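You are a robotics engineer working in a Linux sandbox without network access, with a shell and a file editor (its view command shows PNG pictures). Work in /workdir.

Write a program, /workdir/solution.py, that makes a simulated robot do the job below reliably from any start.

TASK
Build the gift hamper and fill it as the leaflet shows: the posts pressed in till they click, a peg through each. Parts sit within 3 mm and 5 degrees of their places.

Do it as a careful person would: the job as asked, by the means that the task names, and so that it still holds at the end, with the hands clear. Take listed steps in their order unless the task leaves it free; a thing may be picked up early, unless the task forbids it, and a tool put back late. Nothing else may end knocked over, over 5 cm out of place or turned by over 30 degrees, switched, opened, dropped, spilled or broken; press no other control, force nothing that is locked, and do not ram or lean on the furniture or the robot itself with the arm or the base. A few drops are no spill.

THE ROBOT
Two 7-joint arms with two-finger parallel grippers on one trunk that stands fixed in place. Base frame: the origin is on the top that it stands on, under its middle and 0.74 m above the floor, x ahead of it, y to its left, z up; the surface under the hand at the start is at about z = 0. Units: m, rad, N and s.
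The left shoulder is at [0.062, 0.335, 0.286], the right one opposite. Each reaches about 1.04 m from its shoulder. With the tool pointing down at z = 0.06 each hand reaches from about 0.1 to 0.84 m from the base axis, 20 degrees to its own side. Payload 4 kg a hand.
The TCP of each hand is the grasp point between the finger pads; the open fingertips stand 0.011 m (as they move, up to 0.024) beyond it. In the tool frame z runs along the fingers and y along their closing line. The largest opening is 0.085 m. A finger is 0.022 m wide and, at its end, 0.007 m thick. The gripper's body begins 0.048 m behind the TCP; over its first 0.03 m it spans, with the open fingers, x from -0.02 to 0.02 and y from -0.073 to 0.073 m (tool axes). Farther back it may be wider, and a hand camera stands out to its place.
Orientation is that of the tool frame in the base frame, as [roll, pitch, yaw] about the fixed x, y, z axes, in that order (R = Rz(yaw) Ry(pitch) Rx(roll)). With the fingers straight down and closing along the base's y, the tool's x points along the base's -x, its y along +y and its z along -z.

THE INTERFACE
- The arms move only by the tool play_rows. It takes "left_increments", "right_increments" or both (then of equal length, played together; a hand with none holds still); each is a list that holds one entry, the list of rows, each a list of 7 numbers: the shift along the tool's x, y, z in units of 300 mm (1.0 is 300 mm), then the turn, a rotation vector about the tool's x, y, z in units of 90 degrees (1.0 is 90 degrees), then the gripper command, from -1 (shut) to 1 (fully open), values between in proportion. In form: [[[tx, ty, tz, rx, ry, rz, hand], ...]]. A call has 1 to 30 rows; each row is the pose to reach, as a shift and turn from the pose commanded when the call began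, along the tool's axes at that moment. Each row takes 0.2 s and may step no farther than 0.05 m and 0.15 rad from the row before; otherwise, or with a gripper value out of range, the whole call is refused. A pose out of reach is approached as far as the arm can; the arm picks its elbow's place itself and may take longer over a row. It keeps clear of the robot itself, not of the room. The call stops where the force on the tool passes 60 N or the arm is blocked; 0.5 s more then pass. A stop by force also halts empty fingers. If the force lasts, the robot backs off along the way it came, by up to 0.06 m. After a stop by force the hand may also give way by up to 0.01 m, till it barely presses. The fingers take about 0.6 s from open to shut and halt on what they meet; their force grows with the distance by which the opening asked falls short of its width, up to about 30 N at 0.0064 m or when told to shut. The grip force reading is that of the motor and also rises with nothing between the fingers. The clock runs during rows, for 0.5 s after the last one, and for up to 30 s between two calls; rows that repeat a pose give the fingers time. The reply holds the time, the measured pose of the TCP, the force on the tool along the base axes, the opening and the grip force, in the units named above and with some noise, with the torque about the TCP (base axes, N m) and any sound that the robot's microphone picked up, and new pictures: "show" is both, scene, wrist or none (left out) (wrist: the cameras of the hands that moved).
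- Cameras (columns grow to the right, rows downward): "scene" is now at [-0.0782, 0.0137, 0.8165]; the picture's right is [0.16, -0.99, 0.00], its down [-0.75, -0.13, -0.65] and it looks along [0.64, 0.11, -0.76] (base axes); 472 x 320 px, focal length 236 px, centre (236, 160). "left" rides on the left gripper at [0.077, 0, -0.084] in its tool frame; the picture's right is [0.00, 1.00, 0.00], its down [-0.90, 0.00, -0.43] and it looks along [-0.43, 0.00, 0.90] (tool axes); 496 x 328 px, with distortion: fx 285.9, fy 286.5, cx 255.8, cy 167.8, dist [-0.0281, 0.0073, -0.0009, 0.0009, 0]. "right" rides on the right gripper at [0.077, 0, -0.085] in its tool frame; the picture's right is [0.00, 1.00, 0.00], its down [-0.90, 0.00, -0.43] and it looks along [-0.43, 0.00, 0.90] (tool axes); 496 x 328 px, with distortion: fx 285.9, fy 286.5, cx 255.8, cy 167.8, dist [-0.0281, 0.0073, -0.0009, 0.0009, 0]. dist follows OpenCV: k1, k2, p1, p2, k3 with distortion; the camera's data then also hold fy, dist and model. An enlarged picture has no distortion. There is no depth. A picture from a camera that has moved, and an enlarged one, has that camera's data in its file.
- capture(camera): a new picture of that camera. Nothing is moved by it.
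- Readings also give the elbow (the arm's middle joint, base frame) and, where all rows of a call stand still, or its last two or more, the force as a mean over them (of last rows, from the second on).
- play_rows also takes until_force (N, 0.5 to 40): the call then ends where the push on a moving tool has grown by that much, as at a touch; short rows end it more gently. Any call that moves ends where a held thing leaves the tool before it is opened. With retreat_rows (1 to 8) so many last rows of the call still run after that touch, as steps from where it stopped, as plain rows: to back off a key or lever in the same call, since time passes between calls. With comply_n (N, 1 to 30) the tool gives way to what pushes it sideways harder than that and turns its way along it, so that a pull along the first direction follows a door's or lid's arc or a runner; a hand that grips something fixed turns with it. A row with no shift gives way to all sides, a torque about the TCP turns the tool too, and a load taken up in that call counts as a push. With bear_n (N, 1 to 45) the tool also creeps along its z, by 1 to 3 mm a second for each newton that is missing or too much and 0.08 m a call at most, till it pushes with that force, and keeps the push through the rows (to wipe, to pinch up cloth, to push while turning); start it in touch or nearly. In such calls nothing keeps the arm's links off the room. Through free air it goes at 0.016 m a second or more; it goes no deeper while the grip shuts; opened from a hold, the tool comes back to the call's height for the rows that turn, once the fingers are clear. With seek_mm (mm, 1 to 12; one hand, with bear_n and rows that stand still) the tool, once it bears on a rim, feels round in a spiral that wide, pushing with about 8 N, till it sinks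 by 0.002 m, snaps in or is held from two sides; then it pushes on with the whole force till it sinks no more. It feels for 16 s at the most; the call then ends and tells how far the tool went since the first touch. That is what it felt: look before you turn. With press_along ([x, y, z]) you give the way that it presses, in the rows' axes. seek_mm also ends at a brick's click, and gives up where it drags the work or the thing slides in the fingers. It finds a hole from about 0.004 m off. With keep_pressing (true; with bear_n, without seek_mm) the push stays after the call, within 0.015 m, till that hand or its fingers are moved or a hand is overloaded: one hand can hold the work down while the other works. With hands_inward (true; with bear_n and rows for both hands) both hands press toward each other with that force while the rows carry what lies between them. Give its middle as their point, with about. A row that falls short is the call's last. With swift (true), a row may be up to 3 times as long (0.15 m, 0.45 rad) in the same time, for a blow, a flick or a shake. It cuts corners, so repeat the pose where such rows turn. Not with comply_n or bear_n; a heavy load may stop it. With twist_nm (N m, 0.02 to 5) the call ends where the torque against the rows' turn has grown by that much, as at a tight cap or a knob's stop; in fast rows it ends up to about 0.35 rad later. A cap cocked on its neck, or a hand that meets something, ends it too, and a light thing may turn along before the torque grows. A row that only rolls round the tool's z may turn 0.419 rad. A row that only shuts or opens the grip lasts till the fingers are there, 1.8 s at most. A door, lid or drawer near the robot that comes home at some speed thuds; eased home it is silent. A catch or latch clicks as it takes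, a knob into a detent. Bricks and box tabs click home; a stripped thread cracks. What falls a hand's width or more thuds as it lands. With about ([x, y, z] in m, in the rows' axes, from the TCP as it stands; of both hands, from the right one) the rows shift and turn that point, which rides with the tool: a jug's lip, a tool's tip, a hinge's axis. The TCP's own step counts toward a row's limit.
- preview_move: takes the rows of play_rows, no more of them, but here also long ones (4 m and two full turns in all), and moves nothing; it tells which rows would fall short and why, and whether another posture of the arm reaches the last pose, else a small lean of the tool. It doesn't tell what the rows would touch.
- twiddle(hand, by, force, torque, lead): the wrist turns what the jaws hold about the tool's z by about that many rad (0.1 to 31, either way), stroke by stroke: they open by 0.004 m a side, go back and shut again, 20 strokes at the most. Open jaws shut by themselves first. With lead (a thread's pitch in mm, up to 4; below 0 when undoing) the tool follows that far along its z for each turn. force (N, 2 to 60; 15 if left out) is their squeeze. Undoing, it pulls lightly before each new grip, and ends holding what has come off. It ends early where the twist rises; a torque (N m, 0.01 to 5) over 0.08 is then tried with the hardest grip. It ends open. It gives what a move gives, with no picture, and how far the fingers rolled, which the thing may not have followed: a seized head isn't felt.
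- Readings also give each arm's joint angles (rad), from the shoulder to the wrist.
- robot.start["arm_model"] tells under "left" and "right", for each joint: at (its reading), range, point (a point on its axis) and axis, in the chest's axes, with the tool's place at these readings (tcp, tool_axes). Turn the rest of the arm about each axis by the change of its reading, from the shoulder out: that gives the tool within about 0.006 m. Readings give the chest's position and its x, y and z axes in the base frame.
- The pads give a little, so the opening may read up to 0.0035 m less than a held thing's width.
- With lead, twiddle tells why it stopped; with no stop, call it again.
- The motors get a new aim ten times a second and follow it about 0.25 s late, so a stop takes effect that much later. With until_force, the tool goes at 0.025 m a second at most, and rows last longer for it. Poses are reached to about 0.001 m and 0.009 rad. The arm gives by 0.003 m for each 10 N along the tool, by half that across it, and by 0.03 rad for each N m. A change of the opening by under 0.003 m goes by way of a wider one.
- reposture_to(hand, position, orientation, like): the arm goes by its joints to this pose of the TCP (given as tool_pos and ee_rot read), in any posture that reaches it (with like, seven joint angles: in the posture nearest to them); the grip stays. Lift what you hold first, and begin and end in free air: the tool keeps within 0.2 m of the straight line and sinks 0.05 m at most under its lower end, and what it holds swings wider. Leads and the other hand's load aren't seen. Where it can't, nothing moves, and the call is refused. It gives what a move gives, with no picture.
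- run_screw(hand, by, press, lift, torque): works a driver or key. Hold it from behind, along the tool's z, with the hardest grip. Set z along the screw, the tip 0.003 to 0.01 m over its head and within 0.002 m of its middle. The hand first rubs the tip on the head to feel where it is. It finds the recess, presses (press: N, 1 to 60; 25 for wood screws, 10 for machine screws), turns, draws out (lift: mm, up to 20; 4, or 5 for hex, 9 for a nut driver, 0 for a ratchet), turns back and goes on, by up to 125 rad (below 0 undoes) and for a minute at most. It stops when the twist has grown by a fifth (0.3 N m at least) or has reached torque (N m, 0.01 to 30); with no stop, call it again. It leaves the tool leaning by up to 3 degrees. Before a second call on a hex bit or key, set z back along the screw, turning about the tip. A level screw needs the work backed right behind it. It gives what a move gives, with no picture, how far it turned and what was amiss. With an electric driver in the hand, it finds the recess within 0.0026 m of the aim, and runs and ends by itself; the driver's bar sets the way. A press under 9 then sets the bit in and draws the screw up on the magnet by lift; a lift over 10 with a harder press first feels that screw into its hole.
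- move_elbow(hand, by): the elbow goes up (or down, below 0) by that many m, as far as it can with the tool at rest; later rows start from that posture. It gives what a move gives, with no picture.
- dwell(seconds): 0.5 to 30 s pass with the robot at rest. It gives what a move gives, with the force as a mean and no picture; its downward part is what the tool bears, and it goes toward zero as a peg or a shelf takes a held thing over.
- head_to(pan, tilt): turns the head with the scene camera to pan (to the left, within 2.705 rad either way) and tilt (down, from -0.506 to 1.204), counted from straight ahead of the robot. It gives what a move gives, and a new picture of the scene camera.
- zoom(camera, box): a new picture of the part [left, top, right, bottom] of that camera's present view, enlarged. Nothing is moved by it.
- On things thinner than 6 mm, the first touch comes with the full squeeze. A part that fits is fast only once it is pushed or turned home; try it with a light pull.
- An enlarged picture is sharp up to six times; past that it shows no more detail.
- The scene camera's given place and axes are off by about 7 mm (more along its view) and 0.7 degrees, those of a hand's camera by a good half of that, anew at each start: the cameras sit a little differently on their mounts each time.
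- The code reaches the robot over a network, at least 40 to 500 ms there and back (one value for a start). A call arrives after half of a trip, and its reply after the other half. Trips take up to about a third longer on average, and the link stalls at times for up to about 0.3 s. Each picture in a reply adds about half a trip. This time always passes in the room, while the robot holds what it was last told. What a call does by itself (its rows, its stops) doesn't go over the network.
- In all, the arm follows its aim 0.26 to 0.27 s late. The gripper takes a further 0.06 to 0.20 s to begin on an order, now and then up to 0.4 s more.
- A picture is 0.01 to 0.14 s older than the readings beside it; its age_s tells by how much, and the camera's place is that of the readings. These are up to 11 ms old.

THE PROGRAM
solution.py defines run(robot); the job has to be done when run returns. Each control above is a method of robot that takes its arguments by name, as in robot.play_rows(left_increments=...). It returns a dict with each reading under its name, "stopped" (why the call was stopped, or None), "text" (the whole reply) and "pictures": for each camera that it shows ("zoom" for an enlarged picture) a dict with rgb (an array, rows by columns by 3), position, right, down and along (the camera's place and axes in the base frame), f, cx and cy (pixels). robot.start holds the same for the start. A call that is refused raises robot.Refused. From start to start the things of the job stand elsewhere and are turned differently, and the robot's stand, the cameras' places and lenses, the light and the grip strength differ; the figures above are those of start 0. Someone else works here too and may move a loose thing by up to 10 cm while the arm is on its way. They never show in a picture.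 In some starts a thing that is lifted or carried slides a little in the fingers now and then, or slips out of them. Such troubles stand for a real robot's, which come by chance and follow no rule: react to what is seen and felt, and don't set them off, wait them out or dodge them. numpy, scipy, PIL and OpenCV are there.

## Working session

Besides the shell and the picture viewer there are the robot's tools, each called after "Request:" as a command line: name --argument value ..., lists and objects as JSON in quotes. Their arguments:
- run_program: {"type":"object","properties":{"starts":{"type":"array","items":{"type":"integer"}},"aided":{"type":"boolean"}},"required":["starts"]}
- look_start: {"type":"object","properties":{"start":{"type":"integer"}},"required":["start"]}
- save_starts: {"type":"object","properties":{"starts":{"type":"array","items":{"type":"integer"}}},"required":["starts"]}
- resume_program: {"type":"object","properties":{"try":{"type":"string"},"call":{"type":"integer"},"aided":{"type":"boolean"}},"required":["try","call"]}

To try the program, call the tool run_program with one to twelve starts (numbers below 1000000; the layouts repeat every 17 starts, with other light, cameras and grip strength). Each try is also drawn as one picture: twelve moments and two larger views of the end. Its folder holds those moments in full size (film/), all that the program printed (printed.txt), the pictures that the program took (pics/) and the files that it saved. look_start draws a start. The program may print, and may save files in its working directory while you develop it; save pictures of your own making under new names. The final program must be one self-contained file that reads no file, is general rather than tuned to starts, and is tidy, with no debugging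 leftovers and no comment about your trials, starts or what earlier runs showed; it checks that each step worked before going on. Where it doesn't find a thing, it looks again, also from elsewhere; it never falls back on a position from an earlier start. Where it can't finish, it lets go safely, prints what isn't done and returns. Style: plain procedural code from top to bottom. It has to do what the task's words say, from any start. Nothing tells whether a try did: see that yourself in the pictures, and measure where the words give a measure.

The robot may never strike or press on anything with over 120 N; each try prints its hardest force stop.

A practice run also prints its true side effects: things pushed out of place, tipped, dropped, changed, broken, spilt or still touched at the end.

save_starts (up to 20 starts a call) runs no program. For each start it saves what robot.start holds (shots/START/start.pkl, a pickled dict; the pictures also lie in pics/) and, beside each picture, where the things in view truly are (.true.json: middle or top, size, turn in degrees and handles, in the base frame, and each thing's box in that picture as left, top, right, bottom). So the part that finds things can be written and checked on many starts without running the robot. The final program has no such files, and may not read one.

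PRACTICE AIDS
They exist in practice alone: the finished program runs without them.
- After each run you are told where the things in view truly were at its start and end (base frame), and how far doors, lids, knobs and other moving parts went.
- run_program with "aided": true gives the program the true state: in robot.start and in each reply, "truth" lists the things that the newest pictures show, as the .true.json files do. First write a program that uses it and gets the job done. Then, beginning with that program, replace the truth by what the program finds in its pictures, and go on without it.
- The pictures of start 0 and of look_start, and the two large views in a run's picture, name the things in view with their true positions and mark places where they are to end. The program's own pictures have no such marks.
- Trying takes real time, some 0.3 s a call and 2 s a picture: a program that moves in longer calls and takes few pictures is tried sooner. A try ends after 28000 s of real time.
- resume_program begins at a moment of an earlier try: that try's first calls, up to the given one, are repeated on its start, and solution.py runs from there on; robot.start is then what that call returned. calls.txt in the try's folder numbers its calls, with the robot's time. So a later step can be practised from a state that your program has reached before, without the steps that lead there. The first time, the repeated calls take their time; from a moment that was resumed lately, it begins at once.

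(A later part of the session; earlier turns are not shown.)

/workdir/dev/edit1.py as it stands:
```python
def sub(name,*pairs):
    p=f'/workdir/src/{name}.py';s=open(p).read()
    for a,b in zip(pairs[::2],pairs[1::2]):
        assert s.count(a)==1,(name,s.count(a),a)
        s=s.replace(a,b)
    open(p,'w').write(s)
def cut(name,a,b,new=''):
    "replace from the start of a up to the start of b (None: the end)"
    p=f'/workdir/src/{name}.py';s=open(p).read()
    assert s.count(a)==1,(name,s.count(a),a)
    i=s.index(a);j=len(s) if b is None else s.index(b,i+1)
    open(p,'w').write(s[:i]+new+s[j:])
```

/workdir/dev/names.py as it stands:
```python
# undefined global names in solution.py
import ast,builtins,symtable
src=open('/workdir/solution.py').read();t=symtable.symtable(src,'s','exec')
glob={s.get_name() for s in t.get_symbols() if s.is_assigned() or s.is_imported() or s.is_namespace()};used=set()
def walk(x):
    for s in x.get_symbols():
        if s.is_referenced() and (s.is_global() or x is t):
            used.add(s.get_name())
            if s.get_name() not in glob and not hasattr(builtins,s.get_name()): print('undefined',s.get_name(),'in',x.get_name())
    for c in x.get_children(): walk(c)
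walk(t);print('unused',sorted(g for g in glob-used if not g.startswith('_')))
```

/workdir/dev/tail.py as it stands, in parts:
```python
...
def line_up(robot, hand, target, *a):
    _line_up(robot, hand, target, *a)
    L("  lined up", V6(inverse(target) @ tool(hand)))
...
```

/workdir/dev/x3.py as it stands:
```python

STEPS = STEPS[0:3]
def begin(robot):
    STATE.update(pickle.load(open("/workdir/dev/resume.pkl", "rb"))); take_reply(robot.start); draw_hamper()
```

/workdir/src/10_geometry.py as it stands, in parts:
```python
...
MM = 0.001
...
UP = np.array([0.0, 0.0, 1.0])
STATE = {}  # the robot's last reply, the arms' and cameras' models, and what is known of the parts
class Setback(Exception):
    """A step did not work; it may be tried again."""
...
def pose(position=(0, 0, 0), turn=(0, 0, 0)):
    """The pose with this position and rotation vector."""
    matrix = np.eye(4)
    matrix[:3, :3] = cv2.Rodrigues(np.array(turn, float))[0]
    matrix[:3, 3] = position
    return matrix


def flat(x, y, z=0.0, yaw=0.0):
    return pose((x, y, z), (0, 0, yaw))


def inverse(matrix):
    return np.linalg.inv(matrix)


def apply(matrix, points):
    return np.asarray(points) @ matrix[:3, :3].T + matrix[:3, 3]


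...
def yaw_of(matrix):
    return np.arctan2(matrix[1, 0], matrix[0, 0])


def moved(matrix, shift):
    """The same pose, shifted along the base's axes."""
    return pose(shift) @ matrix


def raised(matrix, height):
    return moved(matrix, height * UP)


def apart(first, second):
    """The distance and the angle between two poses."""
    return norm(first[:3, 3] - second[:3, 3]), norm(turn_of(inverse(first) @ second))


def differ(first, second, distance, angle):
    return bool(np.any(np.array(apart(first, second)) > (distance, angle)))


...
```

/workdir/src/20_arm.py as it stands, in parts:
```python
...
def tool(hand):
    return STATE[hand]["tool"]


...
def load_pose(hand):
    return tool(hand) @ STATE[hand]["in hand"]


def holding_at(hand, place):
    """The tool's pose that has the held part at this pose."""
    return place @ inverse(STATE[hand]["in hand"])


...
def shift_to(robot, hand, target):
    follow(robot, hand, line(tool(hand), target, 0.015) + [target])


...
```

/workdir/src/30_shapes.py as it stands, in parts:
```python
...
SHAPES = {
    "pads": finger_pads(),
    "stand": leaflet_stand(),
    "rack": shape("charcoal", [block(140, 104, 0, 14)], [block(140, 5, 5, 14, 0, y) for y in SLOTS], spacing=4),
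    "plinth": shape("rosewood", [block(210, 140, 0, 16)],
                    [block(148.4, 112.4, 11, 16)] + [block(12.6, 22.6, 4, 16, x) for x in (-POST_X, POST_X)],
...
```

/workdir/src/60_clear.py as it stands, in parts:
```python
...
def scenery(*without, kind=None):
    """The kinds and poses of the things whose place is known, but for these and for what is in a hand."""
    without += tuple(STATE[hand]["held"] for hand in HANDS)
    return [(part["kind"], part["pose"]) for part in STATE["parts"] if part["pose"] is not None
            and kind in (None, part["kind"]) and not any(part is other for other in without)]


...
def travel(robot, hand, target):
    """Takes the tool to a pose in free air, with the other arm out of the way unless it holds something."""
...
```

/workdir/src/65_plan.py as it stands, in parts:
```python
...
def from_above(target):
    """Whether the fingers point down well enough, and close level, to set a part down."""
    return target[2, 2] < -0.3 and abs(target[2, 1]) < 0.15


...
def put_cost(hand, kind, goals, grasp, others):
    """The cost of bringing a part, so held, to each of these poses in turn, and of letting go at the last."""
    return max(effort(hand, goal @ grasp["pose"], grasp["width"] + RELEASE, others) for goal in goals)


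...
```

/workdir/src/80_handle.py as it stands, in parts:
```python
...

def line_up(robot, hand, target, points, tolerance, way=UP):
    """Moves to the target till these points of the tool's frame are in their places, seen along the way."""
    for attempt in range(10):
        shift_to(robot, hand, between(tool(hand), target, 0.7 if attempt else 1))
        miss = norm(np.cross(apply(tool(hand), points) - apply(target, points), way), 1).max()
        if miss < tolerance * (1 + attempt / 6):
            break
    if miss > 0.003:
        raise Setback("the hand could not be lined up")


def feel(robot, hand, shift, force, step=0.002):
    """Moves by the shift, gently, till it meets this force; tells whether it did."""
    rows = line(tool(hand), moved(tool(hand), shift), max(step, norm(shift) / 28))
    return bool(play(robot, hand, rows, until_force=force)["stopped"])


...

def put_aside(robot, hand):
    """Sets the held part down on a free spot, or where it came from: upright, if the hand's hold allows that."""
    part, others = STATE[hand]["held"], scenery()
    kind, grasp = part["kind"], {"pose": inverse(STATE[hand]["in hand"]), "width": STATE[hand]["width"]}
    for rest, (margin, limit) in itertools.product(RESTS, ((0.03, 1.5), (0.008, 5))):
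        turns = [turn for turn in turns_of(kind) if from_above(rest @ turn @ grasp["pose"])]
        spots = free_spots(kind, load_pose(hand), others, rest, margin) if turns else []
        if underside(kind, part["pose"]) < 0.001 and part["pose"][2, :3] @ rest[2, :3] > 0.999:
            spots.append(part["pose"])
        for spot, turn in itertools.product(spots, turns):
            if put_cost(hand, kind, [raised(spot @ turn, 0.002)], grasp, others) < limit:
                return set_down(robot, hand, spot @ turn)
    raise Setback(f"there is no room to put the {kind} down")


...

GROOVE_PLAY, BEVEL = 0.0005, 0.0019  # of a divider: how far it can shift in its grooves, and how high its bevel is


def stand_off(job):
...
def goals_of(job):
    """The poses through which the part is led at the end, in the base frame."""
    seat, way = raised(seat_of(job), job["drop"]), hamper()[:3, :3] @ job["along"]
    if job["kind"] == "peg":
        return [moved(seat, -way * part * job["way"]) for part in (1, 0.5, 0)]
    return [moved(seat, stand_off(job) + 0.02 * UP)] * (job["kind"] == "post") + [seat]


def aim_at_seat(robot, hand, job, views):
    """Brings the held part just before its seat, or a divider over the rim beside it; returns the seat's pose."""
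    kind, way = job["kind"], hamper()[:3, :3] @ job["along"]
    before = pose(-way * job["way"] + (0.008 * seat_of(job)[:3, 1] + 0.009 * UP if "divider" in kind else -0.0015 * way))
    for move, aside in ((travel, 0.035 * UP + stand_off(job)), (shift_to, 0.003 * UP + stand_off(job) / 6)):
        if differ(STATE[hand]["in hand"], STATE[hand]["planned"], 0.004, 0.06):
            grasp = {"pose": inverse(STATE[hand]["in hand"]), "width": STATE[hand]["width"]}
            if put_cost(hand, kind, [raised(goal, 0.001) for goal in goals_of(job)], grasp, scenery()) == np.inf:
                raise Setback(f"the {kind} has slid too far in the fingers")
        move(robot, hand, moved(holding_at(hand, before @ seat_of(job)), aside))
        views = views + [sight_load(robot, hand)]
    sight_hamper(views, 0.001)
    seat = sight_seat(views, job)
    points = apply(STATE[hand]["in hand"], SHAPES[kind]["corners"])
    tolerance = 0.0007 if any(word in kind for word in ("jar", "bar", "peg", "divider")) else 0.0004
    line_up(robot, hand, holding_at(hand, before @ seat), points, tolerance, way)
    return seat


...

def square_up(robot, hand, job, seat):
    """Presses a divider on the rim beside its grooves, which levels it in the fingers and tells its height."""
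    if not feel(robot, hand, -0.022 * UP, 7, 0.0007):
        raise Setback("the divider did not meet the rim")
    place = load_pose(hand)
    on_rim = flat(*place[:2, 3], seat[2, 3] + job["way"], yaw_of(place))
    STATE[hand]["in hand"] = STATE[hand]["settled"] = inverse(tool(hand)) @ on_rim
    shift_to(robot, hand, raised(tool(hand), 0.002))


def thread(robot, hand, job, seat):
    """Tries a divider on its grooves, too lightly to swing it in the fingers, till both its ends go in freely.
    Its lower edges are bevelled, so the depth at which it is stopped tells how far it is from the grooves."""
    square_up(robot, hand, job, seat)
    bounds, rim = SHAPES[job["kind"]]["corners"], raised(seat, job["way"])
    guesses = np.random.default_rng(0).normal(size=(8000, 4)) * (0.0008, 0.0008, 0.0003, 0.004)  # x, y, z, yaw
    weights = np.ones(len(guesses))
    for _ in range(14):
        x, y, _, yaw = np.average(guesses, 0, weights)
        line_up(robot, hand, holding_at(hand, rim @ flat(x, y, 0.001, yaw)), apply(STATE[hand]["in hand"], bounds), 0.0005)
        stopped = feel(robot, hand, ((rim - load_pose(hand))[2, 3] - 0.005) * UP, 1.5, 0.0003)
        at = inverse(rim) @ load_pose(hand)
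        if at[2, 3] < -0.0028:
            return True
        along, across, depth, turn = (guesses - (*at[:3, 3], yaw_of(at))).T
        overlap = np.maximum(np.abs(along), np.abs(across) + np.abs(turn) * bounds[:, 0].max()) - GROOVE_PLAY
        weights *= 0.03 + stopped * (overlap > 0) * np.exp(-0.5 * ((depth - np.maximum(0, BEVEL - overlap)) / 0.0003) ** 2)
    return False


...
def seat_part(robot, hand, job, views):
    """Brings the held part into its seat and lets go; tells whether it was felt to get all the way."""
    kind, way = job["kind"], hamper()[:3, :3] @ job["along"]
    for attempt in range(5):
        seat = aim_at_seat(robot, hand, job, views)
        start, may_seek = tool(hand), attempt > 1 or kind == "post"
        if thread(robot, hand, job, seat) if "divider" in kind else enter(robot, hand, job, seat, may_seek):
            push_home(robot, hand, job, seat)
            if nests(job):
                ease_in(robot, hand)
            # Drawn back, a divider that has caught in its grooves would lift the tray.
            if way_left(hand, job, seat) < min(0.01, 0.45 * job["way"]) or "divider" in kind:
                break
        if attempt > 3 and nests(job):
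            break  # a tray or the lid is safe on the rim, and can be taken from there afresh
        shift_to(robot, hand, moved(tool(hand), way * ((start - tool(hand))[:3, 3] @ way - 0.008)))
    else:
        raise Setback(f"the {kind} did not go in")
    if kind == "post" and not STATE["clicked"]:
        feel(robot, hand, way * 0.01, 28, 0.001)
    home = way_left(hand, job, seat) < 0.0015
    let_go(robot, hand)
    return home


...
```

```bash
cd /workdir; cat src/60_clear.py src/65_plan.py
```

```text
# ---------------------------------------------------------------- keeping clear

def scenery(*without, kind=None):
    """The kinds and poses of the things whose place is known, but for these and for what is in a hand."""
    without += tuple(STATE[hand]["held"] for hand in HANDS)
    return [(part["kind"], part["pose"]) for part in STATE["parts"] if part["pose"] is not None
            and kind in (None, part["kind"]) and not any(part is other for other in without)]


def tool_boxes(opening):
    body = [block(46, 150, -78, -48), block(180, 130, -160, -75, 24), block(104, 104, -360, -160)]
    return np.r_[finger_boxes(opening), np.array(body) * MM]


def gap(place, boxes, other_place, other_boxes):
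    """Two sets of boxes are at least this far apart; it is below zero where they overlap."""
    relative = inverse(other_place) @ place
    own = relative[:3, :3].T
    axes = np.r_[np.eye(3), own, np.cross(np.eye(3)[:, None], own[None]).reshape(9, 3)]
    lengths = norm(axes, 1)
    axes = (axes[lengths > 0.05] / lengths[lengths > 0.05, None]).T
    distances = np.abs((apply(relative, boxes.mean(1)) @ axes)[:, None] - other_boxes.mean(1) @ axes)
    distances -= (np.ptp(boxes, axis=1) @ np.abs(own @ axes))[:, None] / 2 + np.ptp(other_boxes, axis=1) @ np.abs(axes) / 2
    return distances.max(2).min()


def lowest(place, boxes):
    return (apply(place, boxes.mean(1))[:, 2] - np.ptp(boxes, axis=1) @ np.abs(place[2, :3]) / 2).min()


def clearance(place, boxes, obstacles):
    """The least gap between these boxes and the obstacles, up to 0.05 m."""
    middles, sizes, least = apply(place, boxes.mean(1)), norm(np.ptp(boxes, axis=1), 1) / 2, 0.05
    for kind, other in obstacles:
        near = norm(middles - other[:3, 3], 1) < sizes + norm(SHAPES[kind]["corners"], 1).max() + least
        if near.any():
            least = min(least, gap(place, boxes[near], other, SHAPES[kind]["boxes"]))
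    return least


def reachable(hand, target):
    """The joint angles for this pose, if there are any with which the arm's links pass the stands."""
    angles = posture(hand, target)
    if angles is None:
        return None
    shoulder, elbow, wrist = forward(hand, angles)[1][[1, 3, 5]]
    points = np.r_[np.linspace(shoulder, elbow, 22), np.linspace(elbow, wrist, 12)]
    boxes = SHAPES["stand"]["boxes"]
    for _, stand in scenery(kind="stand"):
        local = apply(inverse(stand), points)[:, None]
        if norm(np.maximum(0, np.maximum(boxes[:, 0] - local, local - boxes[:, 1])), 2).min() < 0.05:
            return None
    return angles


def bodies(hand, place):
    """The hand and its load, with the tool at this pose."""
    part = STATE[hand]["held"]
    load = [(place @ STATE[hand]["in hand"], SHAPES[part["kind"]]["boxes"])] if part else []
    return [(place, tool_boxes(reading(hand, "opening")))] + load


def room(hand, target):
    """The least gap of the hand and its load to anything, and their height over the table."""
    own, others = bodies(hand, target), bodies(other_hand(hand), tool(other_hand(hand)))
    gaps = [clearance(*body, scenery()) for body in own] + [gap(*body, *other) for body in own for other in others]
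    return min(gaps), min(lowest(*body) for body in own)


def lifted(hand, place, height):
    """The pose raised to at least this height, and drawn toward the shoulder as far as the reach needs."""
    if height > place[2, 3]:
        place = raised(place, height - place[2, 3])
    for _ in range(20):
        if reachable(hand, place) is not None or stretch(hand, place) < 0.6:
            break
        place = moved(place, 0.006 * unit((STATE[hand]["points"][1] - apply(place, (0, 0, -WRIST))) * (1, 1, 0)))
    return place


def swing(hand, start, end):
    """The rows of a move in which each joint turns evenly, or None."""
    first, last = posture(hand, start), posture(hand, end)
    if first is None or last is None:
        return None
    trial = [forward(hand, angles)[0] for angles in np.linspace(first, last, 9)]
    steps = np.array([apart(a, b) for a, b in zip(trial, trial[1:])]) / (0.035, 0.11)
    return [forward(hand, angles)[0] for angles in np.linspace(first, last, int(8 * steps.max()) + 2)[1:-1]] + [end]


def route(hand, target):
    """Rows that take the tool to the target over all that is in the way, or None."""
    up, down = [tool(hand)], [target]
    for height in np.arange(min(up[0][2, 3], target[2, 3]), 0.46, 0.025):
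        for leg in (up, down):
            top = lifted(hand, leg[0], height)
            leg += line(leg[-1], top) if apart(leg[-1], top)[0] > MM else []
        across = swing(hand, up[-1], down[-1])
        if across is not None and all(np.all(np.array(room(hand, row)) > (0.018, 0.068)) for row in up[-1:] + across):
            return up[1:] + across + down[-2::-1] if all(room(hand, row)[0] > 0 for row in down) else None
    return None


def go(robot, hand, target):
    rows = route(hand, target)
    if rows is None:
        raise Setback("no free way was found")
    rows.append(target)
    for stage in np.array_split(rows, len(rows) // 18 + 1):
        follow(robot, hand, list(stage))
        raise_elbow(robot, hand)


def travel(robot, hand, target):
    """Takes the tool to a pose in free air, with the other arm out of the way unless it holds something."""
    other = other_hand(hand)
    if STATE["working"] == other and not STATE[other]["held"]:
        go(robot, other, PARKED[other])
    STATE["working"] = hand
    if reading(hand, "joint angles")[5] < 0 and not STATE[hand]["held"]:  # the wrist has flipped over
        go(robot, hand, PARKED[hand])
        repose(robot, hand, PARKED[hand])
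    go(robot, hand, target)
    if differ(tool(hand), target, 0.012, 0.06):
        raise Setback("the arm did not get there")


PARKED = {"left": pointing_down((0.5, 0.6, 0.34), 0, 0.2), "right": pointing_down((0.5, -0.45, 0.34), 0, 0.2)}


# ---------------------------------------------------------------- choosing a grasp

HOVER = 0.06  # the hand comes and goes straight over this height
SPARE = 0.014  # the fingers are this much wider than the part when it goes from hand to hand
LEANS = (0, 0.12, -0.12, 0.25, -0.25, 0.45, -0.45)


def grasps(spots, width, spares, leans=LEANS, yaws=(0, np.pi), strain=4.0, best_lean=0.0):
    """Grasps in a part's frame. A spot is where the fingertips reach to (mm), with what it costs;
    the fingers close across each yaw, lean along it, and come open by each spare width."""
    found = []
    for (x, y, z, cost), yaw, lean, spare in itertools.product(spots, yaws, leans, spares):
        tips = pointing_down(np.array([x, y, z + 11 * abs(np.sin(lean))]) * MM, yaw, lean)
        found.append({"pose": tips @ pose((0, 0, -tip_length(width * MM))), "width": width * MM,
                      "opening": (width + spare) * MM,
                      "cost": cost + strain * abs(lean - best_lean) + 0.5 * (spare < spares[0])})
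    return found


def tray_grasps(height):
    return (grasps([(0, y, height - 20, 0) for y in (-59, 59)], 6, (20, 8), LEANS[:5])
            + grasps([(x, 0, height - 20, 1.5) for x in (-77, 77)], 6, (20, 8), LEANS[:5], (np.pi / 2, -np.pi / 2)))


def post_grasps():
    spots = [(x, 0, 1.2, abs(x - 20) / 40) for x in (-20, 0, 20, 42)]
    leans = (0.8, 0.65, 0.95, 0.5, 1.05, 0.35, 0, -0.35, -0.5)
    face_up = (grasps(spots, 34, (12, 5), leans, (np.pi,), 2.0, 0.8) + grasps(spots, 34, (12, 5), LEANS, (0,), 1.0, 3.0)
               + grasps([(80, 0, 1.2, 2.5)], 22, (12, 5), leans, (np.pi,), 2.0, 0.8))
    return face_up + [{**grasp, "pose": turned_over("post") @ grasp["pose"]} for grasp in face_up]


def pinches(piece, widest=50):
    """Grasps from all sides on a block of a part (mm)."""
    found = []
    for frame in [flat(0, 0, 0, yaw) @ rest for rest in RESTS for yaw in (0, np.pi / 2)]:
        (left, front, bottom), (right, back, top) = np.sort(apply(frame, piece), 0)
        if back - front < widest:
            reach = min(max(0, (right - left) / 2 - 11), 65)
            spots = [((left + right) / 2 + x, (front + back) / 2, max(bottom + 1, top - 17), 1 + abs(x) / 100)
                     for x in np.linspace(-reach, reach, 1 + 2 * min(2, round(reach / 20)))]
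            leans = (0, 0.4, -0.4, 0.8, -0.8)
            found += [{**grasp, "pose": inverse(frame) @ grasp["pose"]} for grasp in
                      grasps(spots, back - front, (14, 6), leans, strain=4 if top - bottom < 6 else 0.5)]
    return found


def wall_pinches(height):
    return sum((pinches(block(160, 6, 5, height, 0, 59 * side), 10) + pinches(block(6, 124, 5, height, 77 * side), 10)
                for side in (-1, 1)), [])


def jar_pinches():
    """Grasps across the jar's body and across its ends, from all round."""
    middles = [(pointing_down((0, 0, 15 * MM), 0, lean), 47.5) for lean in np.arange(16) * np.pi / 8]
    middles += [(pose((0, 0, 21 * MM), (side * np.pi / 2, 0, 0)), 42) for side in (-1, 1)]
    return [{"pose": middle @ pose((0, 0, 8 * MM - tip_length(width * MM))), "width": width * MM,
             "opening": (width + spare) * MM, "cost": 1 + 2 * (width < 45) + 0.5 * (spare < 14)}
            for middle, width in middles for spare in (14, 5)]


BAR_GRASPS = grasps([(0, 0, 15.5, 0), (-15, 0, 15.5, 1), (15, 0, 15.5, 1)], 43, (14, 5), LEANS[:5], strain=8)
JAR_GRASPS = grasps([(0, 0, 32, 0)], 40, (14, 5), LEANS[:5], (np.pi / 2, -np.pi / 2), 8)
GRASPS = {
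    "deep tray": tray_grasps(59),
    "shallow tray": tray_grasps(41),
    "long divider": grasps([(x, 0, 15, abs(x) / 20) for x in (0, -20, 20)], 4, (9,)),
    "short divider": grasps([(x, 0, 15, 0) for x in (-17, 17)], 4, (9,)),
    "plain divider": grasps([(x, 0, 11, abs(x) / 20) for x in (0, -20, 20)], 4, (9,)),
    "dark jar": JAR_GRASPS,
    "pale jar": JAR_GRASPS,
    "red bar": BAR_GRASPS,
    "green bar": BAR_GRASPS,
    "blue bar": BAR_GRASPS,
    "lid": grasps([(0, 0, 14, 0)], 18, (14,), LEANS[:5], np.arange(4) * np.pi / 2),
    "post": post_grasps(),
    "rail": grasps([(x, 0, 2, abs(x) / 30) for x in (0, -20, 20, -45, 45)], 34, (12, 5)),
    "peg": grasps([(x, 0, 1.2, 0) for x in (-20, 20)], 9, (12, 5)),
}
PINCHES = {  # for a part that has fallen, or that is hard to reach
    "deep tray": wall_pinches(59),
    "shallow tray": wall_pinches(41),
    "long divider": pinches(block(153, 4, 0, 30)),
    "short divider": pinches(block(117, 4, 0, 30)),
    "plain divider": pinches(block(117, 4, 0, 25)),
    **dict.fromkeys(("dark jar", "pale jar"), jar_pinches()),
    **dict.fromkeys(("red bar", "green bar", "blue bar"), pinches(block(104, 43, 0, 24))),
    "lid": pinches(block(160, 124, 0, 11.5))
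    + grasps([(0, 0, 14, 1)], 18, (14,), (0, 0.4, -0.4, 0.8, -0.8), np.arange(8) * np.pi / 4),
    "post": pinches(block(140, 34, 0, 12, -11)),
    "rail": pinches(block(150, 34, 0, 14)),
    "peg": pinches(block(39, 9, 0, 9), 20),
}


def turns_of(kind):
    """The ways to turn a part that leave it as it was."""
    spins = 16 if "jar" in kind else 1 if kind == "post" else 2
    rolls = 4 if kind == "peg" else 2 if kind in ("post", "rail", "plain divider") else 1
    return [about(middle_of(kind), (2 * np.pi * roll / rolls, 0, 0)) @ flat(0, 0, 0, 2 * np.pi * spin / spins)
            for roll in range(rolls) for spin in range(spins)]


def from_above(target):
    """Whether the fingers point down well enough, and close level, to set a part down."""
    return target[2, 2] < -0.3 and abs(target[2, 1]) < 0.15


def way_out(target):
    """The direction along the fingers' faces that is the most nearly upward."""
    return unit(UP - target[2, 1] * target[:3, 1])


def effort(hand, target, opening, obstacles):
    """What it costs to bring the tool down to this pose; infinite where that cannot be done."""
    if target[2, 2] > -0.3:
        return np.inf
    boxes, places = tool_boxes(opening), [moved(target, far * way_out(target)) for far in (0, 0.01, 0.03, HOVER)]
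    longest = max(stretch(hand, target), stretch(hand, places[-1]))
    if longest > REACH or lowest(target, boxes) < 0.5 * MM:
        return np.inf
    least = min(clearance(place, boxes, obstacles) for place in places)
    if least < 0.2 * MM:
        return np.inf
    postures = [reachable(hand, place) for place in (target, places[-1])]
    if any(angles is None for angles in postures):
        return np.inf
    return (400 * max(0, 0.003 - least) + 40 * max(0, longest - 0.7) + max(0, abs(postures[0][6]) - 2.2)
            + 2 * abs(target[2, 1]))


def swayed(grasp, sway):
    """The grasp with the hand swung sideways about the lower fingertip."""
    tips = pose((0, np.sign(sway) * grasp["opening"] / 2, tip_length(grasp["width"])))
    return grasp["pose"] @ tips @ pose(turn=(sway, 0, 0)) @ inverse(tips)


def best_pick(hand, kind, place, grasp, others, sways, turns=None):
    """The cheapest way to take a part with this grasp: its cost, the part's turn and the hand's pose on it."""
    best = np.inf, None, None
    for sway, turn in itertools.product(sways, turns or turns_of(kind)):
        if 15 * abs(sway) < best[0]:
            aim = swayed(grasp, sway)
            cost = 15 * abs(sway) + effort(hand, place @ turn @ aim, grasp["opening"], others + [(kind, place)])
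            best = min(best, (cost, turn, aim), key=lambda option: option[0])
    return best


def put_cost(hand, kind, goals, grasp, others):
    """The cost of bringing a part, so held, to each of these poses in turn, and of letting go at the last."""
    return max(effort(hand, goal @ grasp["pose"], grasp["width"] + RELEASE, others) for goal in goals)


def wariness(hand, grasp):
    """What it costs more to go about it as in the step's attempts that have failed."""
    return sum(0.2 + 0.6 * (not differ(plan["pose"], grasp["pose"], 0.025, 0.25))
               for plan in STATE["attempts"] if plan["hand"] == hand)


def best_plan(kind, place, goals, others, sways=(0,), turns=None):
    """The cheapest hand and grasp that take a part from its place to the goals, or None."""
    best, limit = None, np.inf
    for grasp, hand in itertools.product(sorted(GRASPS[kind], key=lambda grasp: grasp["cost"]), HANDS):
        cost = grasp["cost"] + wariness(hand, grasp)
        if cost < limit:
            cost += put_cost(hand, kind, goals, grasp, others)
        if cost < limit:
            pick, turn, aim = best_pick(hand, kind, place, grasp, others, sways, turns)
            if cost + pick < limit:
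                limit = cost + pick
                best = {**grasp, "hand": hand, "turn": turn, "aim": aim, "cost": limit}
    return best


def is_bare(kind, place):
    """Whether the last survey showed nothing strange under and round a part at this pose."""
    bare, frame = STATE["bare"]
    bounds = apply(inverse(frame) @ place, SHAPES[kind]["corners"])
    low, high = np.int32([bounds.min(0) - 0.03, bounds.max(0) + 0.03] / np.float64(CELL))
    return bare[low[1]:high[1], low[0]:high[0]].mean() > 0.97


def free_spots(kind, place, others, rest=np.eye(4), margin=0.03):
    """Poses on the bare table, with this side down and with room round them, the nearest first."""
    rest = pose(-middle_of(kind, rest)) @ rest
    yaws = np.arange(4 if kind == "post" or rest[2, 2] < 0.9 else 1 if "jar" in kind else 2) * np.pi / 2
    spots = [flat(x, y, -underside(kind, rest), yaw) @ rest
             for x in (0.5, 0.57, 0.64, 0.71) for y in np.arange(-0.3, 0.6, 0.06) for yaw in yaws]
    spots = [spot for spot in spots if is_bare(kind, spot) and clearance(spot, SHAPES[kind]["boxes"], others) > margin]
    return sorted(spots, key=lambda spot: apart(spot, place)[0] + 2 * abs(spot[0, 3] - 0.57))


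def cheapest(options, count):
    return sorted((option for option in options if option["cost"] < np.inf), key=lambda option: option["cost"])[:count]


def all_picks(kind, place, others):
    """The plans that take the part up at all, the cheapest first."""
    sways = (0, 0.06, -0.06) if "divider" in kind else (0, 0.08, -0.08, 0.16, -0.16, 0.24, -0.24)
    return cheapest([{**grasp, "hand": hand, "turn": turn, "aim": aim, "cost": grasp["cost"] + cost}
                     for grasp in GRASPS[kind] + PINCHES[kind] for hand in HANDS
                     for cost, turn, aim in [best_pick(hand, kind, place, grasp, others, sways)]], None)


def best_detour(kind, place, picks, goals, others, limit):
    """A spot on the table from which the part goes to its goals better, and the pick that brings it there."""
    best = None, None
    picks = [pick for pick in picks if any(from_above(spin @ pick["pose"]) for spin in turns_of(kind))][:16]
    puts = cheapest([{**grasp, "hand": hand, "cost": grasp["cost"] + put_cost(hand, kind, goals, grasp, others)}
                     for grasp in GRASPS[kind] for hand in HANDS], 12)
    for spot in free_spots(kind, place, others) if picks and puts else ():
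        if picks[0]["cost"] / 2 + puts[0]["cost"] + 0.2 > limit:
            break
        second = min(put["cost"] + best_pick(put["hand"], kind, spot, put, others, (0,))[0]
                     if put["cost"] < limit else np.inf for put in puts)
        for pick, spin in itertools.product(picks, turns_of(kind)):
            if pick["cost"] / 2 + second < limit and from_above(spin @ pick["pose"]):
                cost = (pick["cost"] + put_cost(pick["hand"], kind, [spot @ spin], pick, others)) / 2 + second
                if cost < limit:
                    limit, best = cost, (spot @ spin, pick)
    return best


def meeting_place(holds, others):
    """A pose of the part in the air at which both hands, coming from their own sides, have these holds on it."""
    wrists = [apply(holds[hand], (0, 0, -WRIST)) for hand in HANDS]
    middle, across = sum(holds[hand][:3, 3] for hand in HANDS) / 2, unit(wrists[0] - wrists[1])
    ahead = unit(np.cross(across, sum(wrists) / 2 - middle + 0.1 * MM))
    frame = pose(middle, Rotation.from_matrix(np.c_[ahead, across, np.cross(ahead, across)]).as_rotvec())
    best, least = None, np.inf
    for (x, y), roll in itertools.product(((0.58, -0.1), (0.58, 0), (0.65, -0.05)), np.arange(-3, 5) * np.pi / 4):
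        for height in (0.16, 0.22, 0.28):
            place = pose((x, y, height), (0, -roll, 0)) @ inverse(frame)
            targets = [(hand, place @ holds[hand] @ pose((0, 0, -back))) for hand in HANDS for back in (0, HOVER)]
            boxes = tool_boxes(0.06)
            if all(lowest(target, boxes) > 0.08 and clearance(target, boxes, others) > 0.04 for _, target in targets):
                postures = [reachable(hand, target) for hand, target in targets]
                if all(angles is not None for angles in postures):
                    strain = height + np.abs(np.array(postures)[:, 4:] - (0, 1.1, 0)).max(0) @ (0.1, 0.2, 0.05)
                    best, least = (place, strain) if strain < least else (best, least)
                    break
    return best


def best_exchange(kind, picks, goals, others):
    """A plan by which one hand picks the part up and the other takes it over in the air, or None.
    If it can, the second hand holds it so that it can go straight to the goals."""
    options = []
    for hand, grasp in itertools.product(HANDS, GRASPS[kind]):
        put = put_cost(hand, kind, goals, grasp, others)
        for pick, turn in itertools.product([pick for pick in picks if pick["hand"] != hand][:20], turns_of(kind)):
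            boxes = tool_boxes(pick["width"] + SPARE), tool_boxes(grasp["width"] + SPARE)
            gaps = (gap(pick["pose"] @ pose((0, 0, -back)), boxes[0], turn @ grasp["pose"] @ pose((0, 0, -ahead)), boxes[1])
                    for back, ahead in ((0, 0), (0.025, 0), (0, 0.025), (0.05, 0), (0, 0.05)))
            least = next(gaps)
            if least > 0.005 and min(gaps) > 0.005:
                options.append({**grasp, "hand": hand, "turn": turn, "aim": grasp["pose"], "pick": pick,
                                "opening": grasp["width"] + SPARE, "direct": put < np.inf,
                                "cost": pick["cost"] + grasp["cost"] + min(put, 5) + 150 * max(0, 0.02 - least)})
    for plan in cheapest(options, 60):
        pick = plan["pick"]
        place = meeting_place({pick["hand"]: pick["pose"], plan["hand"]: plan["turn"] @ plan["pose"]}, others)
        if place is not None:
            return {**plan, "meeting": place}
    return None
```

```bash
cd /workdir; cat dev/edit1.py; cat dev/resume.sh; cat mk.sh; python3 - <<'E'
exec(open('/workdir/dev/edit1.py').read())
cut('80_handle','def square_up(','def thread(','''def square_up(robot, hand, job, seat):
    """Presses a divider on a wall that runs beside its grooves, which levels it in the fingers and tells its height."""
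    rim, across = raised(seat, job["way"]), job["seat"][:3, 1]
    walls = [rim @ pose((0, across @ (side * WALLS - job["seat"][:3, 3]), 0.001)) for side in (-1, 1)]
    wall = min(walls, key=lambda wall: carrying_cost(hand, [wall]) + apart(wall, rim)[0])
    travel(robot, hand, holding_at(hand, raised(wall, 0.012)))
    line_up(robot, hand, holding_at(hand, raised(wall, 0.012)), load_corners(hand), 0.0009)
    if not feel(robot, hand, -0.024 * UP, 7, 0.0007):
        raise Setback("the divider did not meet the rim")
    on_rim = flat(*load_pose(hand)[:2, 3], rim[2, 3], yaw_of(load_pose(hand)))
    STATE[hand]["in hand"] = STATE[hand]["settled"] = inverse(tool(hand)) @ on_rim
    for place in (on_rim, rim):
        shift_to(robot, hand, holding_at(hand, raised(place, 0.007)))


''')
sub('80_handle','''GROOVE_PLAY, BEVEL = 0.0005, 0.0019  # of a divider: how far it can shift in its grooves, and how high its bevel is
''','''GROOVE_PLAY, BEVEL = 0.0005, 0.0019  # of a divider: how far it can shift in its grooves, and how high its bevel is
WALLS = np.array([77, 59, 0]) * MM  # the middles of a tray's walls, from its own
''',
'''        if differ(STATE[hand]["in hand"], STATE[hand]["planned"], 0.004, 0.06):
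            grasp = {"pose": inverse(STATE[hand]["in hand"]), "width": STATE[hand]["width"]}
            if put_cost(hand, kind, [raised(goal, 0.001) for goal in goals_of(job)], grasp, scenery()) == np.inf:
                raise Setback(f"the {kind} has slid too far in the fingers")
''','''        slid = differ(STATE[hand]["in hand"], STATE[hand]["planned"], 0.004, 0.06)
        if slid and carrying_cost(hand, [raised(goal, 0.001) for goal in goals_of(job)]) == np.inf:
            raise Setback(f"the {kind} has slid too far in the fingers")
''',
'''    points = apply(STATE[hand]["in hand"], SHAPES[kind]["corners"])
    tolerance''','''    tolerance''',
'''holding_at(hand, before @ seat), points, tolerance, way)''','''holding_at(hand, before @ seat), load_corners(hand), tolerance, way)''',
'''    bounds, rim = SHAPES[job["kind"]]["corners"], raised(seat, job["way"])
''','''    reach, rim = SHAPES[job["kind"]]["corners"][:, 0].max(), raised(seat, job["way"])
''',
'''apply(STATE[hand]["in hand"], bounds), 0.0005)''','''load_corners(hand), 0.0005)''',
'''np.abs(turn) * bounds[:, 0].max())''','''np.abs(turn) * reach)''',
'''    kind, grasp = part["kind"], {"pose": inverse(STATE[hand]["in hand"]), "width": STATE[hand]["width"]}
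''','''    kind, grasp = part["kind"], inverse(STATE[hand]["in hand"])
''',
'''from_above(rest @ turn @ grasp["pose"])]''','''from_above(rest @ turn @ grasp)]''',
'''            if put_cost(hand, kind, [raised(spot @ turn, 0.002)], grasp, others) < limit:''','''            if carrying_cost(hand, [raised(spot @ turn, 0.002)]) < limit:''',
'''def put_aside(robot, hand):''','''def carrying_cost(hand, goals):
    """The cost of bringing the held part to these poses, as it now lies in the fingers."""
    return put_cost(hand, goals, {"pose": inverse(STATE[hand]["in hand"]), "width": STATE[hand]["width"]}, scenery())


def put_aside(robot, hand):''',
'''        shift_to(robot, hand, moved(tool(hand), way * ((start - tool(hand))[:3, 3] @ way - 0.008)))
''','''        back = 0.008 if kind == "peg" else 0.02
        shift_to(robot, hand, moved(tool(hand), way * ((start - tool(hand))[:3, 3] @ way - back)))
''')
sub('20_arm','''def holding_at(''','''def load_corners(hand):
    """The corners of the held part, in the tool's frame."""
    return apply(STATE[hand]["in hand"], SHAPES[STATE[hand]["held"]["kind"]]["corners"])


def holding_at(''')
E
sed -i 's/def put_cost(hand, kind, goals/def put_cost(hand, goals/; s/put_cost(hand, kind, /put_cost(hand, /; s/put_cost(pick\["hand"\], kind, /put_cost(pick["hand"], /' src/65_plan.py; grep -n "put_cost" src/*.py dev/tail.py dev/plan3.py
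```

```text
def sub(name,*pairs):
    p=f'/workdir/src/{name}.py';s=open(p).read()
    for a,b in zip(pairs[::2],pairs[1::2]):
        assert s.count(a)==1,(name,s.count(a),a)
        s=s.replace(a,b)
    open(p,'w').write(s)
def cut(name,a,b,new=''):
    "replace from the start of a up to the start of b (None: the end)"
    p=f'/workdir/src/{name}.py';s=open(p).read()
    assert s.count(a)==1,(name,s.count(a),a)
    i=s.index(a);j=len(s) if b is None else s.index(b,i+1)
    open(p,'w').write(s[:i]+new+s[j:])
#!/bin/bash
# usage: resume.sh RUN firststep laststep+1  -> builds solution.py, prints the call to resume from
cd /workdir
python3 - "$@" <<'P'
import sys
exec(open('/workdir/dev/off.py').read())
n,st=LOG(sys.argv[1])['snap'][int(sys.argv[2])]
open('/workdir/dev/resume.pkl','wb').write(st);print('call',n)
open('/workdir/dev/x3.py','w').write(f'''
STEPS = STEPS[{sys.argv[2]}:{sys.argv[3]}]
def begin(robot):
    STATE.update(pickle.load(open("/workdir/dev/resume.pkl", "rb"))); take_reply(robot.start); draw_hamper()
''')
P
./mk.sh dev/tail.py dev/x3.py "${@:4}"
#!/bin/bash
cd /workdir; cat src/*.py "$@" > solution.py; python3 -m py_compile solution.py
src/65_plan.py:151:def put_cost(hand, goals, grasp, others):
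src/65_plan.py:168:            cost += put_cost(hand, goals, grasp, others)
src/65_plan.py:211:    puts = cheapest([{**grasp, "hand": hand, "cost": grasp["cost"] + put_cost(hand, goals, grasp, others)}
src/65_plan.py:220:                cost = (pick["cost"] + put_cost(pick["hand"], [spot @ spin], pick, others)) / 2 + second
src/65_plan.py:252:        put = put_cost(hand, goals, grasp, others)
src/80_handle.py:114:    return put_cost(hand, goals, {"pose": inverse(STATE[hand]["in hand"]), "width": STATE[hand]["width"]}, scenery())
```

```bash
cd /workdir; export OMP_NUM_THREADS=1 OPENBLAS_NUM_THREADS=1; python3 dev/names.py; dev/resume.sh 022_start205 1 3; head -5 runs/022_start205/calls.txt | cut -c1-200
```

```text
undefined dev_run in run
unused []
call 69
1 11.1 s reposture_to
2 21.0 s reposture_to
3 22.4 s play_rows
4 22.9 s zoom
5 26.3 s play_rows
```

Request:
resume_program --try "022_start205" --call 69

```text
start 205: the program ran to its end; ended at 399 s after 103 calls; force stops 0; side effects: none; picture: runs/023_start205/film.png
truly, at the start (base frame, m): hamper plinth middle [0.516, 0.107, 0.008], turned 91.0 degrees; deep hamper tray middle [0.461, 0.346, 0.03], turned -21.0 degrees; shallow hamper tray middle [0.509, -0.113, 0.021], turned 85.0 degrees; long notched divider middle [0.656, 0.122, 0.02], turned 86.0 degrees; short notched divider middle [0.682, 0.12, 0.02], turned 86.0 degrees; plain divider middle [0.734, 0.116, 0.018], turned 86.0 degrees; plain divider middle [0.708, 0.118, 0.018], turned 86.0 degrees; small dark honey jar middle [0.751, 0.279, 0.021], turned 145.0 degrees; small dark honey jar middle [0.435, 0.589, 0.021], turned -38.0 degrees; small pale honey jar middle [0.623, 0.436, 0.021], turned -36.0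 degrees; small pale honey jar middle [0.722, 0.382, 0.021], turned 61.0 degrees; red tea bar middle [0.733, 0.537, 0.012], turned 50.0 degrees; green tea bar middle [0.455, 0.473, 0.012], turned 92.0 degrees; blue tea bar middle [0.587, 0.622, 0.012], turned -50.0 degrees; hamper lid middle [0.513, -0.309, 0.014], turned -109.0 degrees; hamper handle rail middle [0.781, -0.088, 0.007], turned 86.0 degrees
truly, at the end (base frame, m): hamper plinth middle [0.516, 0.107, 0.008], turned 91.0 degrees; deep hamper tray middle [0.516, 0.107, 0.041], turned -89.0 degrees; shallow hamper tray middle [0.509, -0.113, 0.021], turned 85.0 degrees; long notched divider middle [0.516, 0.107, 0.035], turned 91.0 degrees; short notched divider middle [0.515, 0.106, 0.035], turned 1.0 degrees; plain divider middle [0.734, 0.116, 0.018], turned 86.0 degrees; plain divider middle [0.708, 0.118, 0.018], turned 86.0 degrees; small dark honey jar middle [0.751, 0.279, 0.021], turned 145.0 degrees; small dark honey jar middle [0.435, 0.589, 0.021], turned -38.0 degrees; small pale honey jar middle [0.623, 0.436, 0.021], turned -36.0 degrees; small pale honey jar middle [0.722, 0.382, 0.021], turned 61.0 degrees; red tea bar middle [0.733, 0.537, 0.012], turned 50.0 degrees; green tea bar middle [0.455, 0.473, 0.012], turned 92.0 degrees; blue tea bar middle [0.587, 0.622, 0.012], turned -50.0 degrees; hamper lid middle [0.513, -0.309, 0.014], turned -109.0 degrees; hamper handle rail middle [0.781, -0.088, 0.007], turned 86.0 degrees
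The hamper is built and filled.
```

```bash
cd /workdir; grep -A22 "> square_up" runs/023_start205/log.txt | cut -c1-170; export OMP_NUM_THREADS=1 OPENBLAS_NUM_THREADS=1; dev/resume.sh 022_start204 8 10
```

```text
 > square_up long divider cpu 2
   #21 t=219 l n=5  [456.  104.1 121.1] F [-0.7, -1.3, 0.2] T [-0.03, 0.01, -0.03] o=4.0/32 j3=-0.23
   #22 t=221 l n=2  [456.8 106.2 121.5] F [0.4, 0.6, 0.3] T [-0.01, 0.02, -0.01] o=4.0/32 j3=-0.23
  lined up [-0.16 -0.42 -0.45] [ 3.1 -2.4 -0.2]
   #23 t=226 l n=28 {'until_force': 7} [456.5 107.8 108.4] F [-0.6, 0.0, 0.5] T [-0.01, -0.01, 0.03] o=4.0/32 j3=-0.23 stopped in row 21 (left hand): UF
   #24 t=227 l n=2  [456.6 107.4 115.5] F [0.8, -0.3, -0.3] T [0.01, 0.0, 0.01] o=4.0/32 j3=-0.23
   #25 t=229 l n=5  [513.8 108.3 116.2] F [0.0, -0.3, -1.2] T [0.01, 0.02, -0.03] o=4.0/33 j3=-0.23
   #26 t=231 l n=2  [515.5 107.6 108.8] F [-0.1, 0.0, -1.4] T [0.04, 0.04, 0.02] o=4.0/33 j3=-0.22
   #27 t=232 l n=2  [515.6 107.6 109. ] F [-0.3, -0.5, -1.3] T [0.01, 0.01, -0.02] o=4.0/33 j3=-0.23
  lined up [-0.27 -0.44  0.4 ] [-1.3 -2.6 -0.2]
   #28 t=235 l n=19 {'until_force': 1.5} [516.  106.8 107. ] F [-0.5, 0.3, -0.6] T [-0.01, 0.01, 0.01] o=4.0/33 j3=-0.22 stopped in row 8 (left hand): UF
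   #29 t=236 l n=2  [516.1 106.6 109.2] F [-0.8, 0.9, -0.3] T [0.0, 0.02, 0.0] o=4.0/32 j3=-0.23
   #30 t=237 l n=2  [514.8 107.3 110.2] F [-0.5, 0.4, 0.1] T [0.0, 0.02, -0.02] o=4.0/32 j3=-0.23
   #31 t=239 l n=2  [515.3 107.4 108.5] F [-0.5, -0.3, -0.1] T [0.0, 0.0, -0.02] o=4.0/33 j3=-0.23
  lined up [-0.14  0.09  0.9 ] [-0.3 -3.6 -0.2]
   #32 t=243 l n=17 {'until_force': 1.5} [515.8 107.9 106. ] F [0.1, 0.2, -0.2] T [-0.02, 0.04, -0.02] o=4.0/32 j3=-0.23 stopped in row 16 (left hand): UF
   #33 t=244 l n=2  [515.8 107.8 110.1] F [-0.4, 0.0, 0.4] T [0.03, 0.0, -0.02] o=4.0/32 j3=-0.23
  lined up [-0.18 -0.34 -0.7 ] [-0.3 -1.6 -0.1]
   #34 t=248 l n=23 {'until_force': 1.5} [515.  107.  106.3] F [0.3, -0.2, -0.8] T [0.0, -0.03, 0.0] o=4.0/33 j3=-0.23 stopped in row 12 (left hand): UF
   #35 t=249 l n=2  [514.8 108.  109.8] F [-0.1, -0.3, 0.3] T [0.0, -0.02, -0.02] o=4.0/32 j3=-0.23
   #36 t=250 l n=2  [514.8 108.1 110.7] F [0.3, 0.0, -0.5] T [0.01, -0.03, 0.02] o=4.0/32 j3=-0.23
   #37 t=252 l n=2  [515.9 107.2 109.2] F [-0.6, -0.2, 0.1] T [0.03, -0.02, 0.02] o=4.0/32 j3=-0.23
   #38 t=253 l n=2  [514.8 107.1 109.7] F [0.7, -0.5, -0.9] T [-0.04, 0.0, 0.0] o=4.0/32 j3=-0.23
--
 > square_up short divider cpu 6
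   #70 t=322 l n=6  [534.2  30.  122.8] F [-0.4, -0.2, 0.6] T [0.02, 0.0, 0.01] o=4.0/32 j3=0.04
   #71 t=323 l n=2  [533.8  30.1 123.9] F [0.2, 0.2, 0.3] T [0.0, 0.01, 0.04] o=4.0/32 j3=0.04
  lined up [-0.69  0.15 -0.44] [2.2 3.7 5.2]
   #72 t=329 l n=29 {'until_force': 7} [535.2  30.4 110.4] F [0.6, -0.6, 0.6] T [0.02, 0.07, 0.01] o=4.0/32 j3=0.04 stopped in row 24 (left hand): UF
   #73 t=330 l n=2  [534.5  30.9 117.3] F [-0.3, 0.4, -0.2] T [0.0, 0.0, -0.04] o=4.0/32 j3=0.04
   #74 t=333 l n=7  [534.1 106.4 117.7] F [0.3, 0.3, -0.3] T [-0.01, 0.0, -0.02] o=4.0/32 j3=0.04
   #75 t=334 l n=2  [532.7 107.  110.9] F [-0.8, 0.0, -0.4] T [0.0, 0.01, 0.02] o=4.0/32 j3=0.04
   #76 t=335 l n=2  [532.7 107.3 111.7] F [0.1, 0.6, 0.2] T [0.0, -0.01, -0.01] o=4.0/32 j3=0.04
  lined up [-0.27 -0.12 -0.29] [-0.5  3.6  5.2]
   #77 t=338 l n=21 {'until_force': 1.5} [531.7 107.6 109.2] F [-0.3, 0.4, -0.8] T [0.0, -0.02, 0.03] o=4.0/32 j3=0.04 stopped in row 11 (left hand): UF
   #78 t=340 l n=2  [533.1 107.7 111.7] F [-0.6, 0.4, 0.6] T [0.01, -0.04, 0.02] o=4.0/32 j3=0.04
   #79 t=341 l n=2  [533.2 106.8 111.5] F [0.3, -0.1, -0.8] T [-0.03, 0.0, 0.01] o=4.0/32 j3=0.04
   #80 t=343 l n=2  [533.  107.7 111.4] F [-0.2, 0.5, -0.3] T [0.01, 0.01, 0.0] o=4.0/32 j3=0.03
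   #81 t=344 l n=2  [531.9 107.6 111.3] F [1.0, -0.1, 0.6] T [0.0, -0.04, -0.03] o=4.0/32 j3=0.04
   #82 t=345 l n=2  [533.2 106.7 111.3] F [0.4, 0.3, 0.0] T [0.02, -0.02, -0.01] o=4.0/32 j3=0.04
   #83 t=347 l n=2  [532.4 106.9 111.2] F [1.0, 0.2, -1.1] T [0.02, 0.0, 0.01] o=4.0/32 j3=0.04
  lined up [-0.35  0.38  0.21] [-4.7  1.6 -3.8]
   #84 t=350 l n=20 {'until_force': 1.5} [532.3 107.4 108.4] F [-1.0, -1.2, -1.5] T [-0.03, 0.02, -0.01] o=4.0/32 j3=0.04 stopped in row 13 (left hand): UF
   #85 t=352 l n=2  [533.2 107.7 111.9] F [-0.2, 0.1, -0.4] T [0.01, 0.04, 0.01] o=4.0/32 j3=0.04
   #86 t=353 l n=2  [532.1 107.6 111.8] F [0.3, -0.4, 0.2] T [0.01, 0.0, 0.0] o=4.0/32 j3=0.04
   #87 t=355 l n=2  [533.3 106.8 111.6] F [-0.3, -0.8, 0.3] T [0.01, -0.01, -0.01] o=4.0/31 j3=0.04
   #88 t=356 l n=2  [533.4 106.9 110.6] F [0.3, -0.2, 0.8] T [0.02, 0.01, -0.02] o=4.0/32 j3=0.04
call 320
```

```bash
cd /workdir; ls runs/022_start200; python3 - <<'E'
import cv2,numpy as np
im=cv2.imread('/workdir/runs/022_start200/film.png');print(im.shape)
E
for r in 200 201 202 203 204 206 207 208 209; do echo "== $r"; grep -c "snap\|click" runs/022_start$r/log.txt; grep "SETBACK\|END" runs/022_start$r/log.txt | cut -c1-140; done
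```

```text
calls.txt
film
film.png
log.txt
pics
printed.txt
solution.py
stream.pkl
(1000, 1280, 3)
== 200
4
END call 941 cpu 165.346117209 peak MB 513
== 201
4
 ! SETBACK in take the deep tray slipped out of the fingers
 ! SETBACK in aim_at_seat the long divider slipped out of the fingers
 ! SETBACK in seat_part the long divider slipped out of the fingers
 ! SETBACK in take the fingers did not close on the long divider
 ! SETBACK in take the fingers did not close on the long divider
 ! SETBACK in take the fingers did not close on the long divider
 ! SETBACK in take the fingers did not close on the long divider
END call 1092 cpu 257.999096721 peak MB 555
== 202
4
END call 777 cpu 140.09321163 peak MB 196
== 203
4
END call 804 cpu 129.668343376 peak MB 185
== 204
4
END call 787 cpu 142.072709162 peak MB 185
== 206
4
 ! SETBACK in take the blue bar slipped out of the fingers
 ! SETBACK in set_down the peg slipped out of the fingers
 ! SETBACK in choose the peg slipped out of the fingers
END call 943 cpu 194.220443292 peak MB 550
== 207
4
 ! SETBACK in take the green bar is not where it was
END call 770 cpu 137.017195132 peak MB 185
== 208
4
 ! SETBACK in take the deep tray is not where it was
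END call 793 cpu 157.850650195 peak MB 183
== 209
4
 ! SETBACK in take the short divider is not where it was
 ! SETBACK in take the dark jar is not where it was
END call 816 cpu 157.682517792 peak MB 514
```

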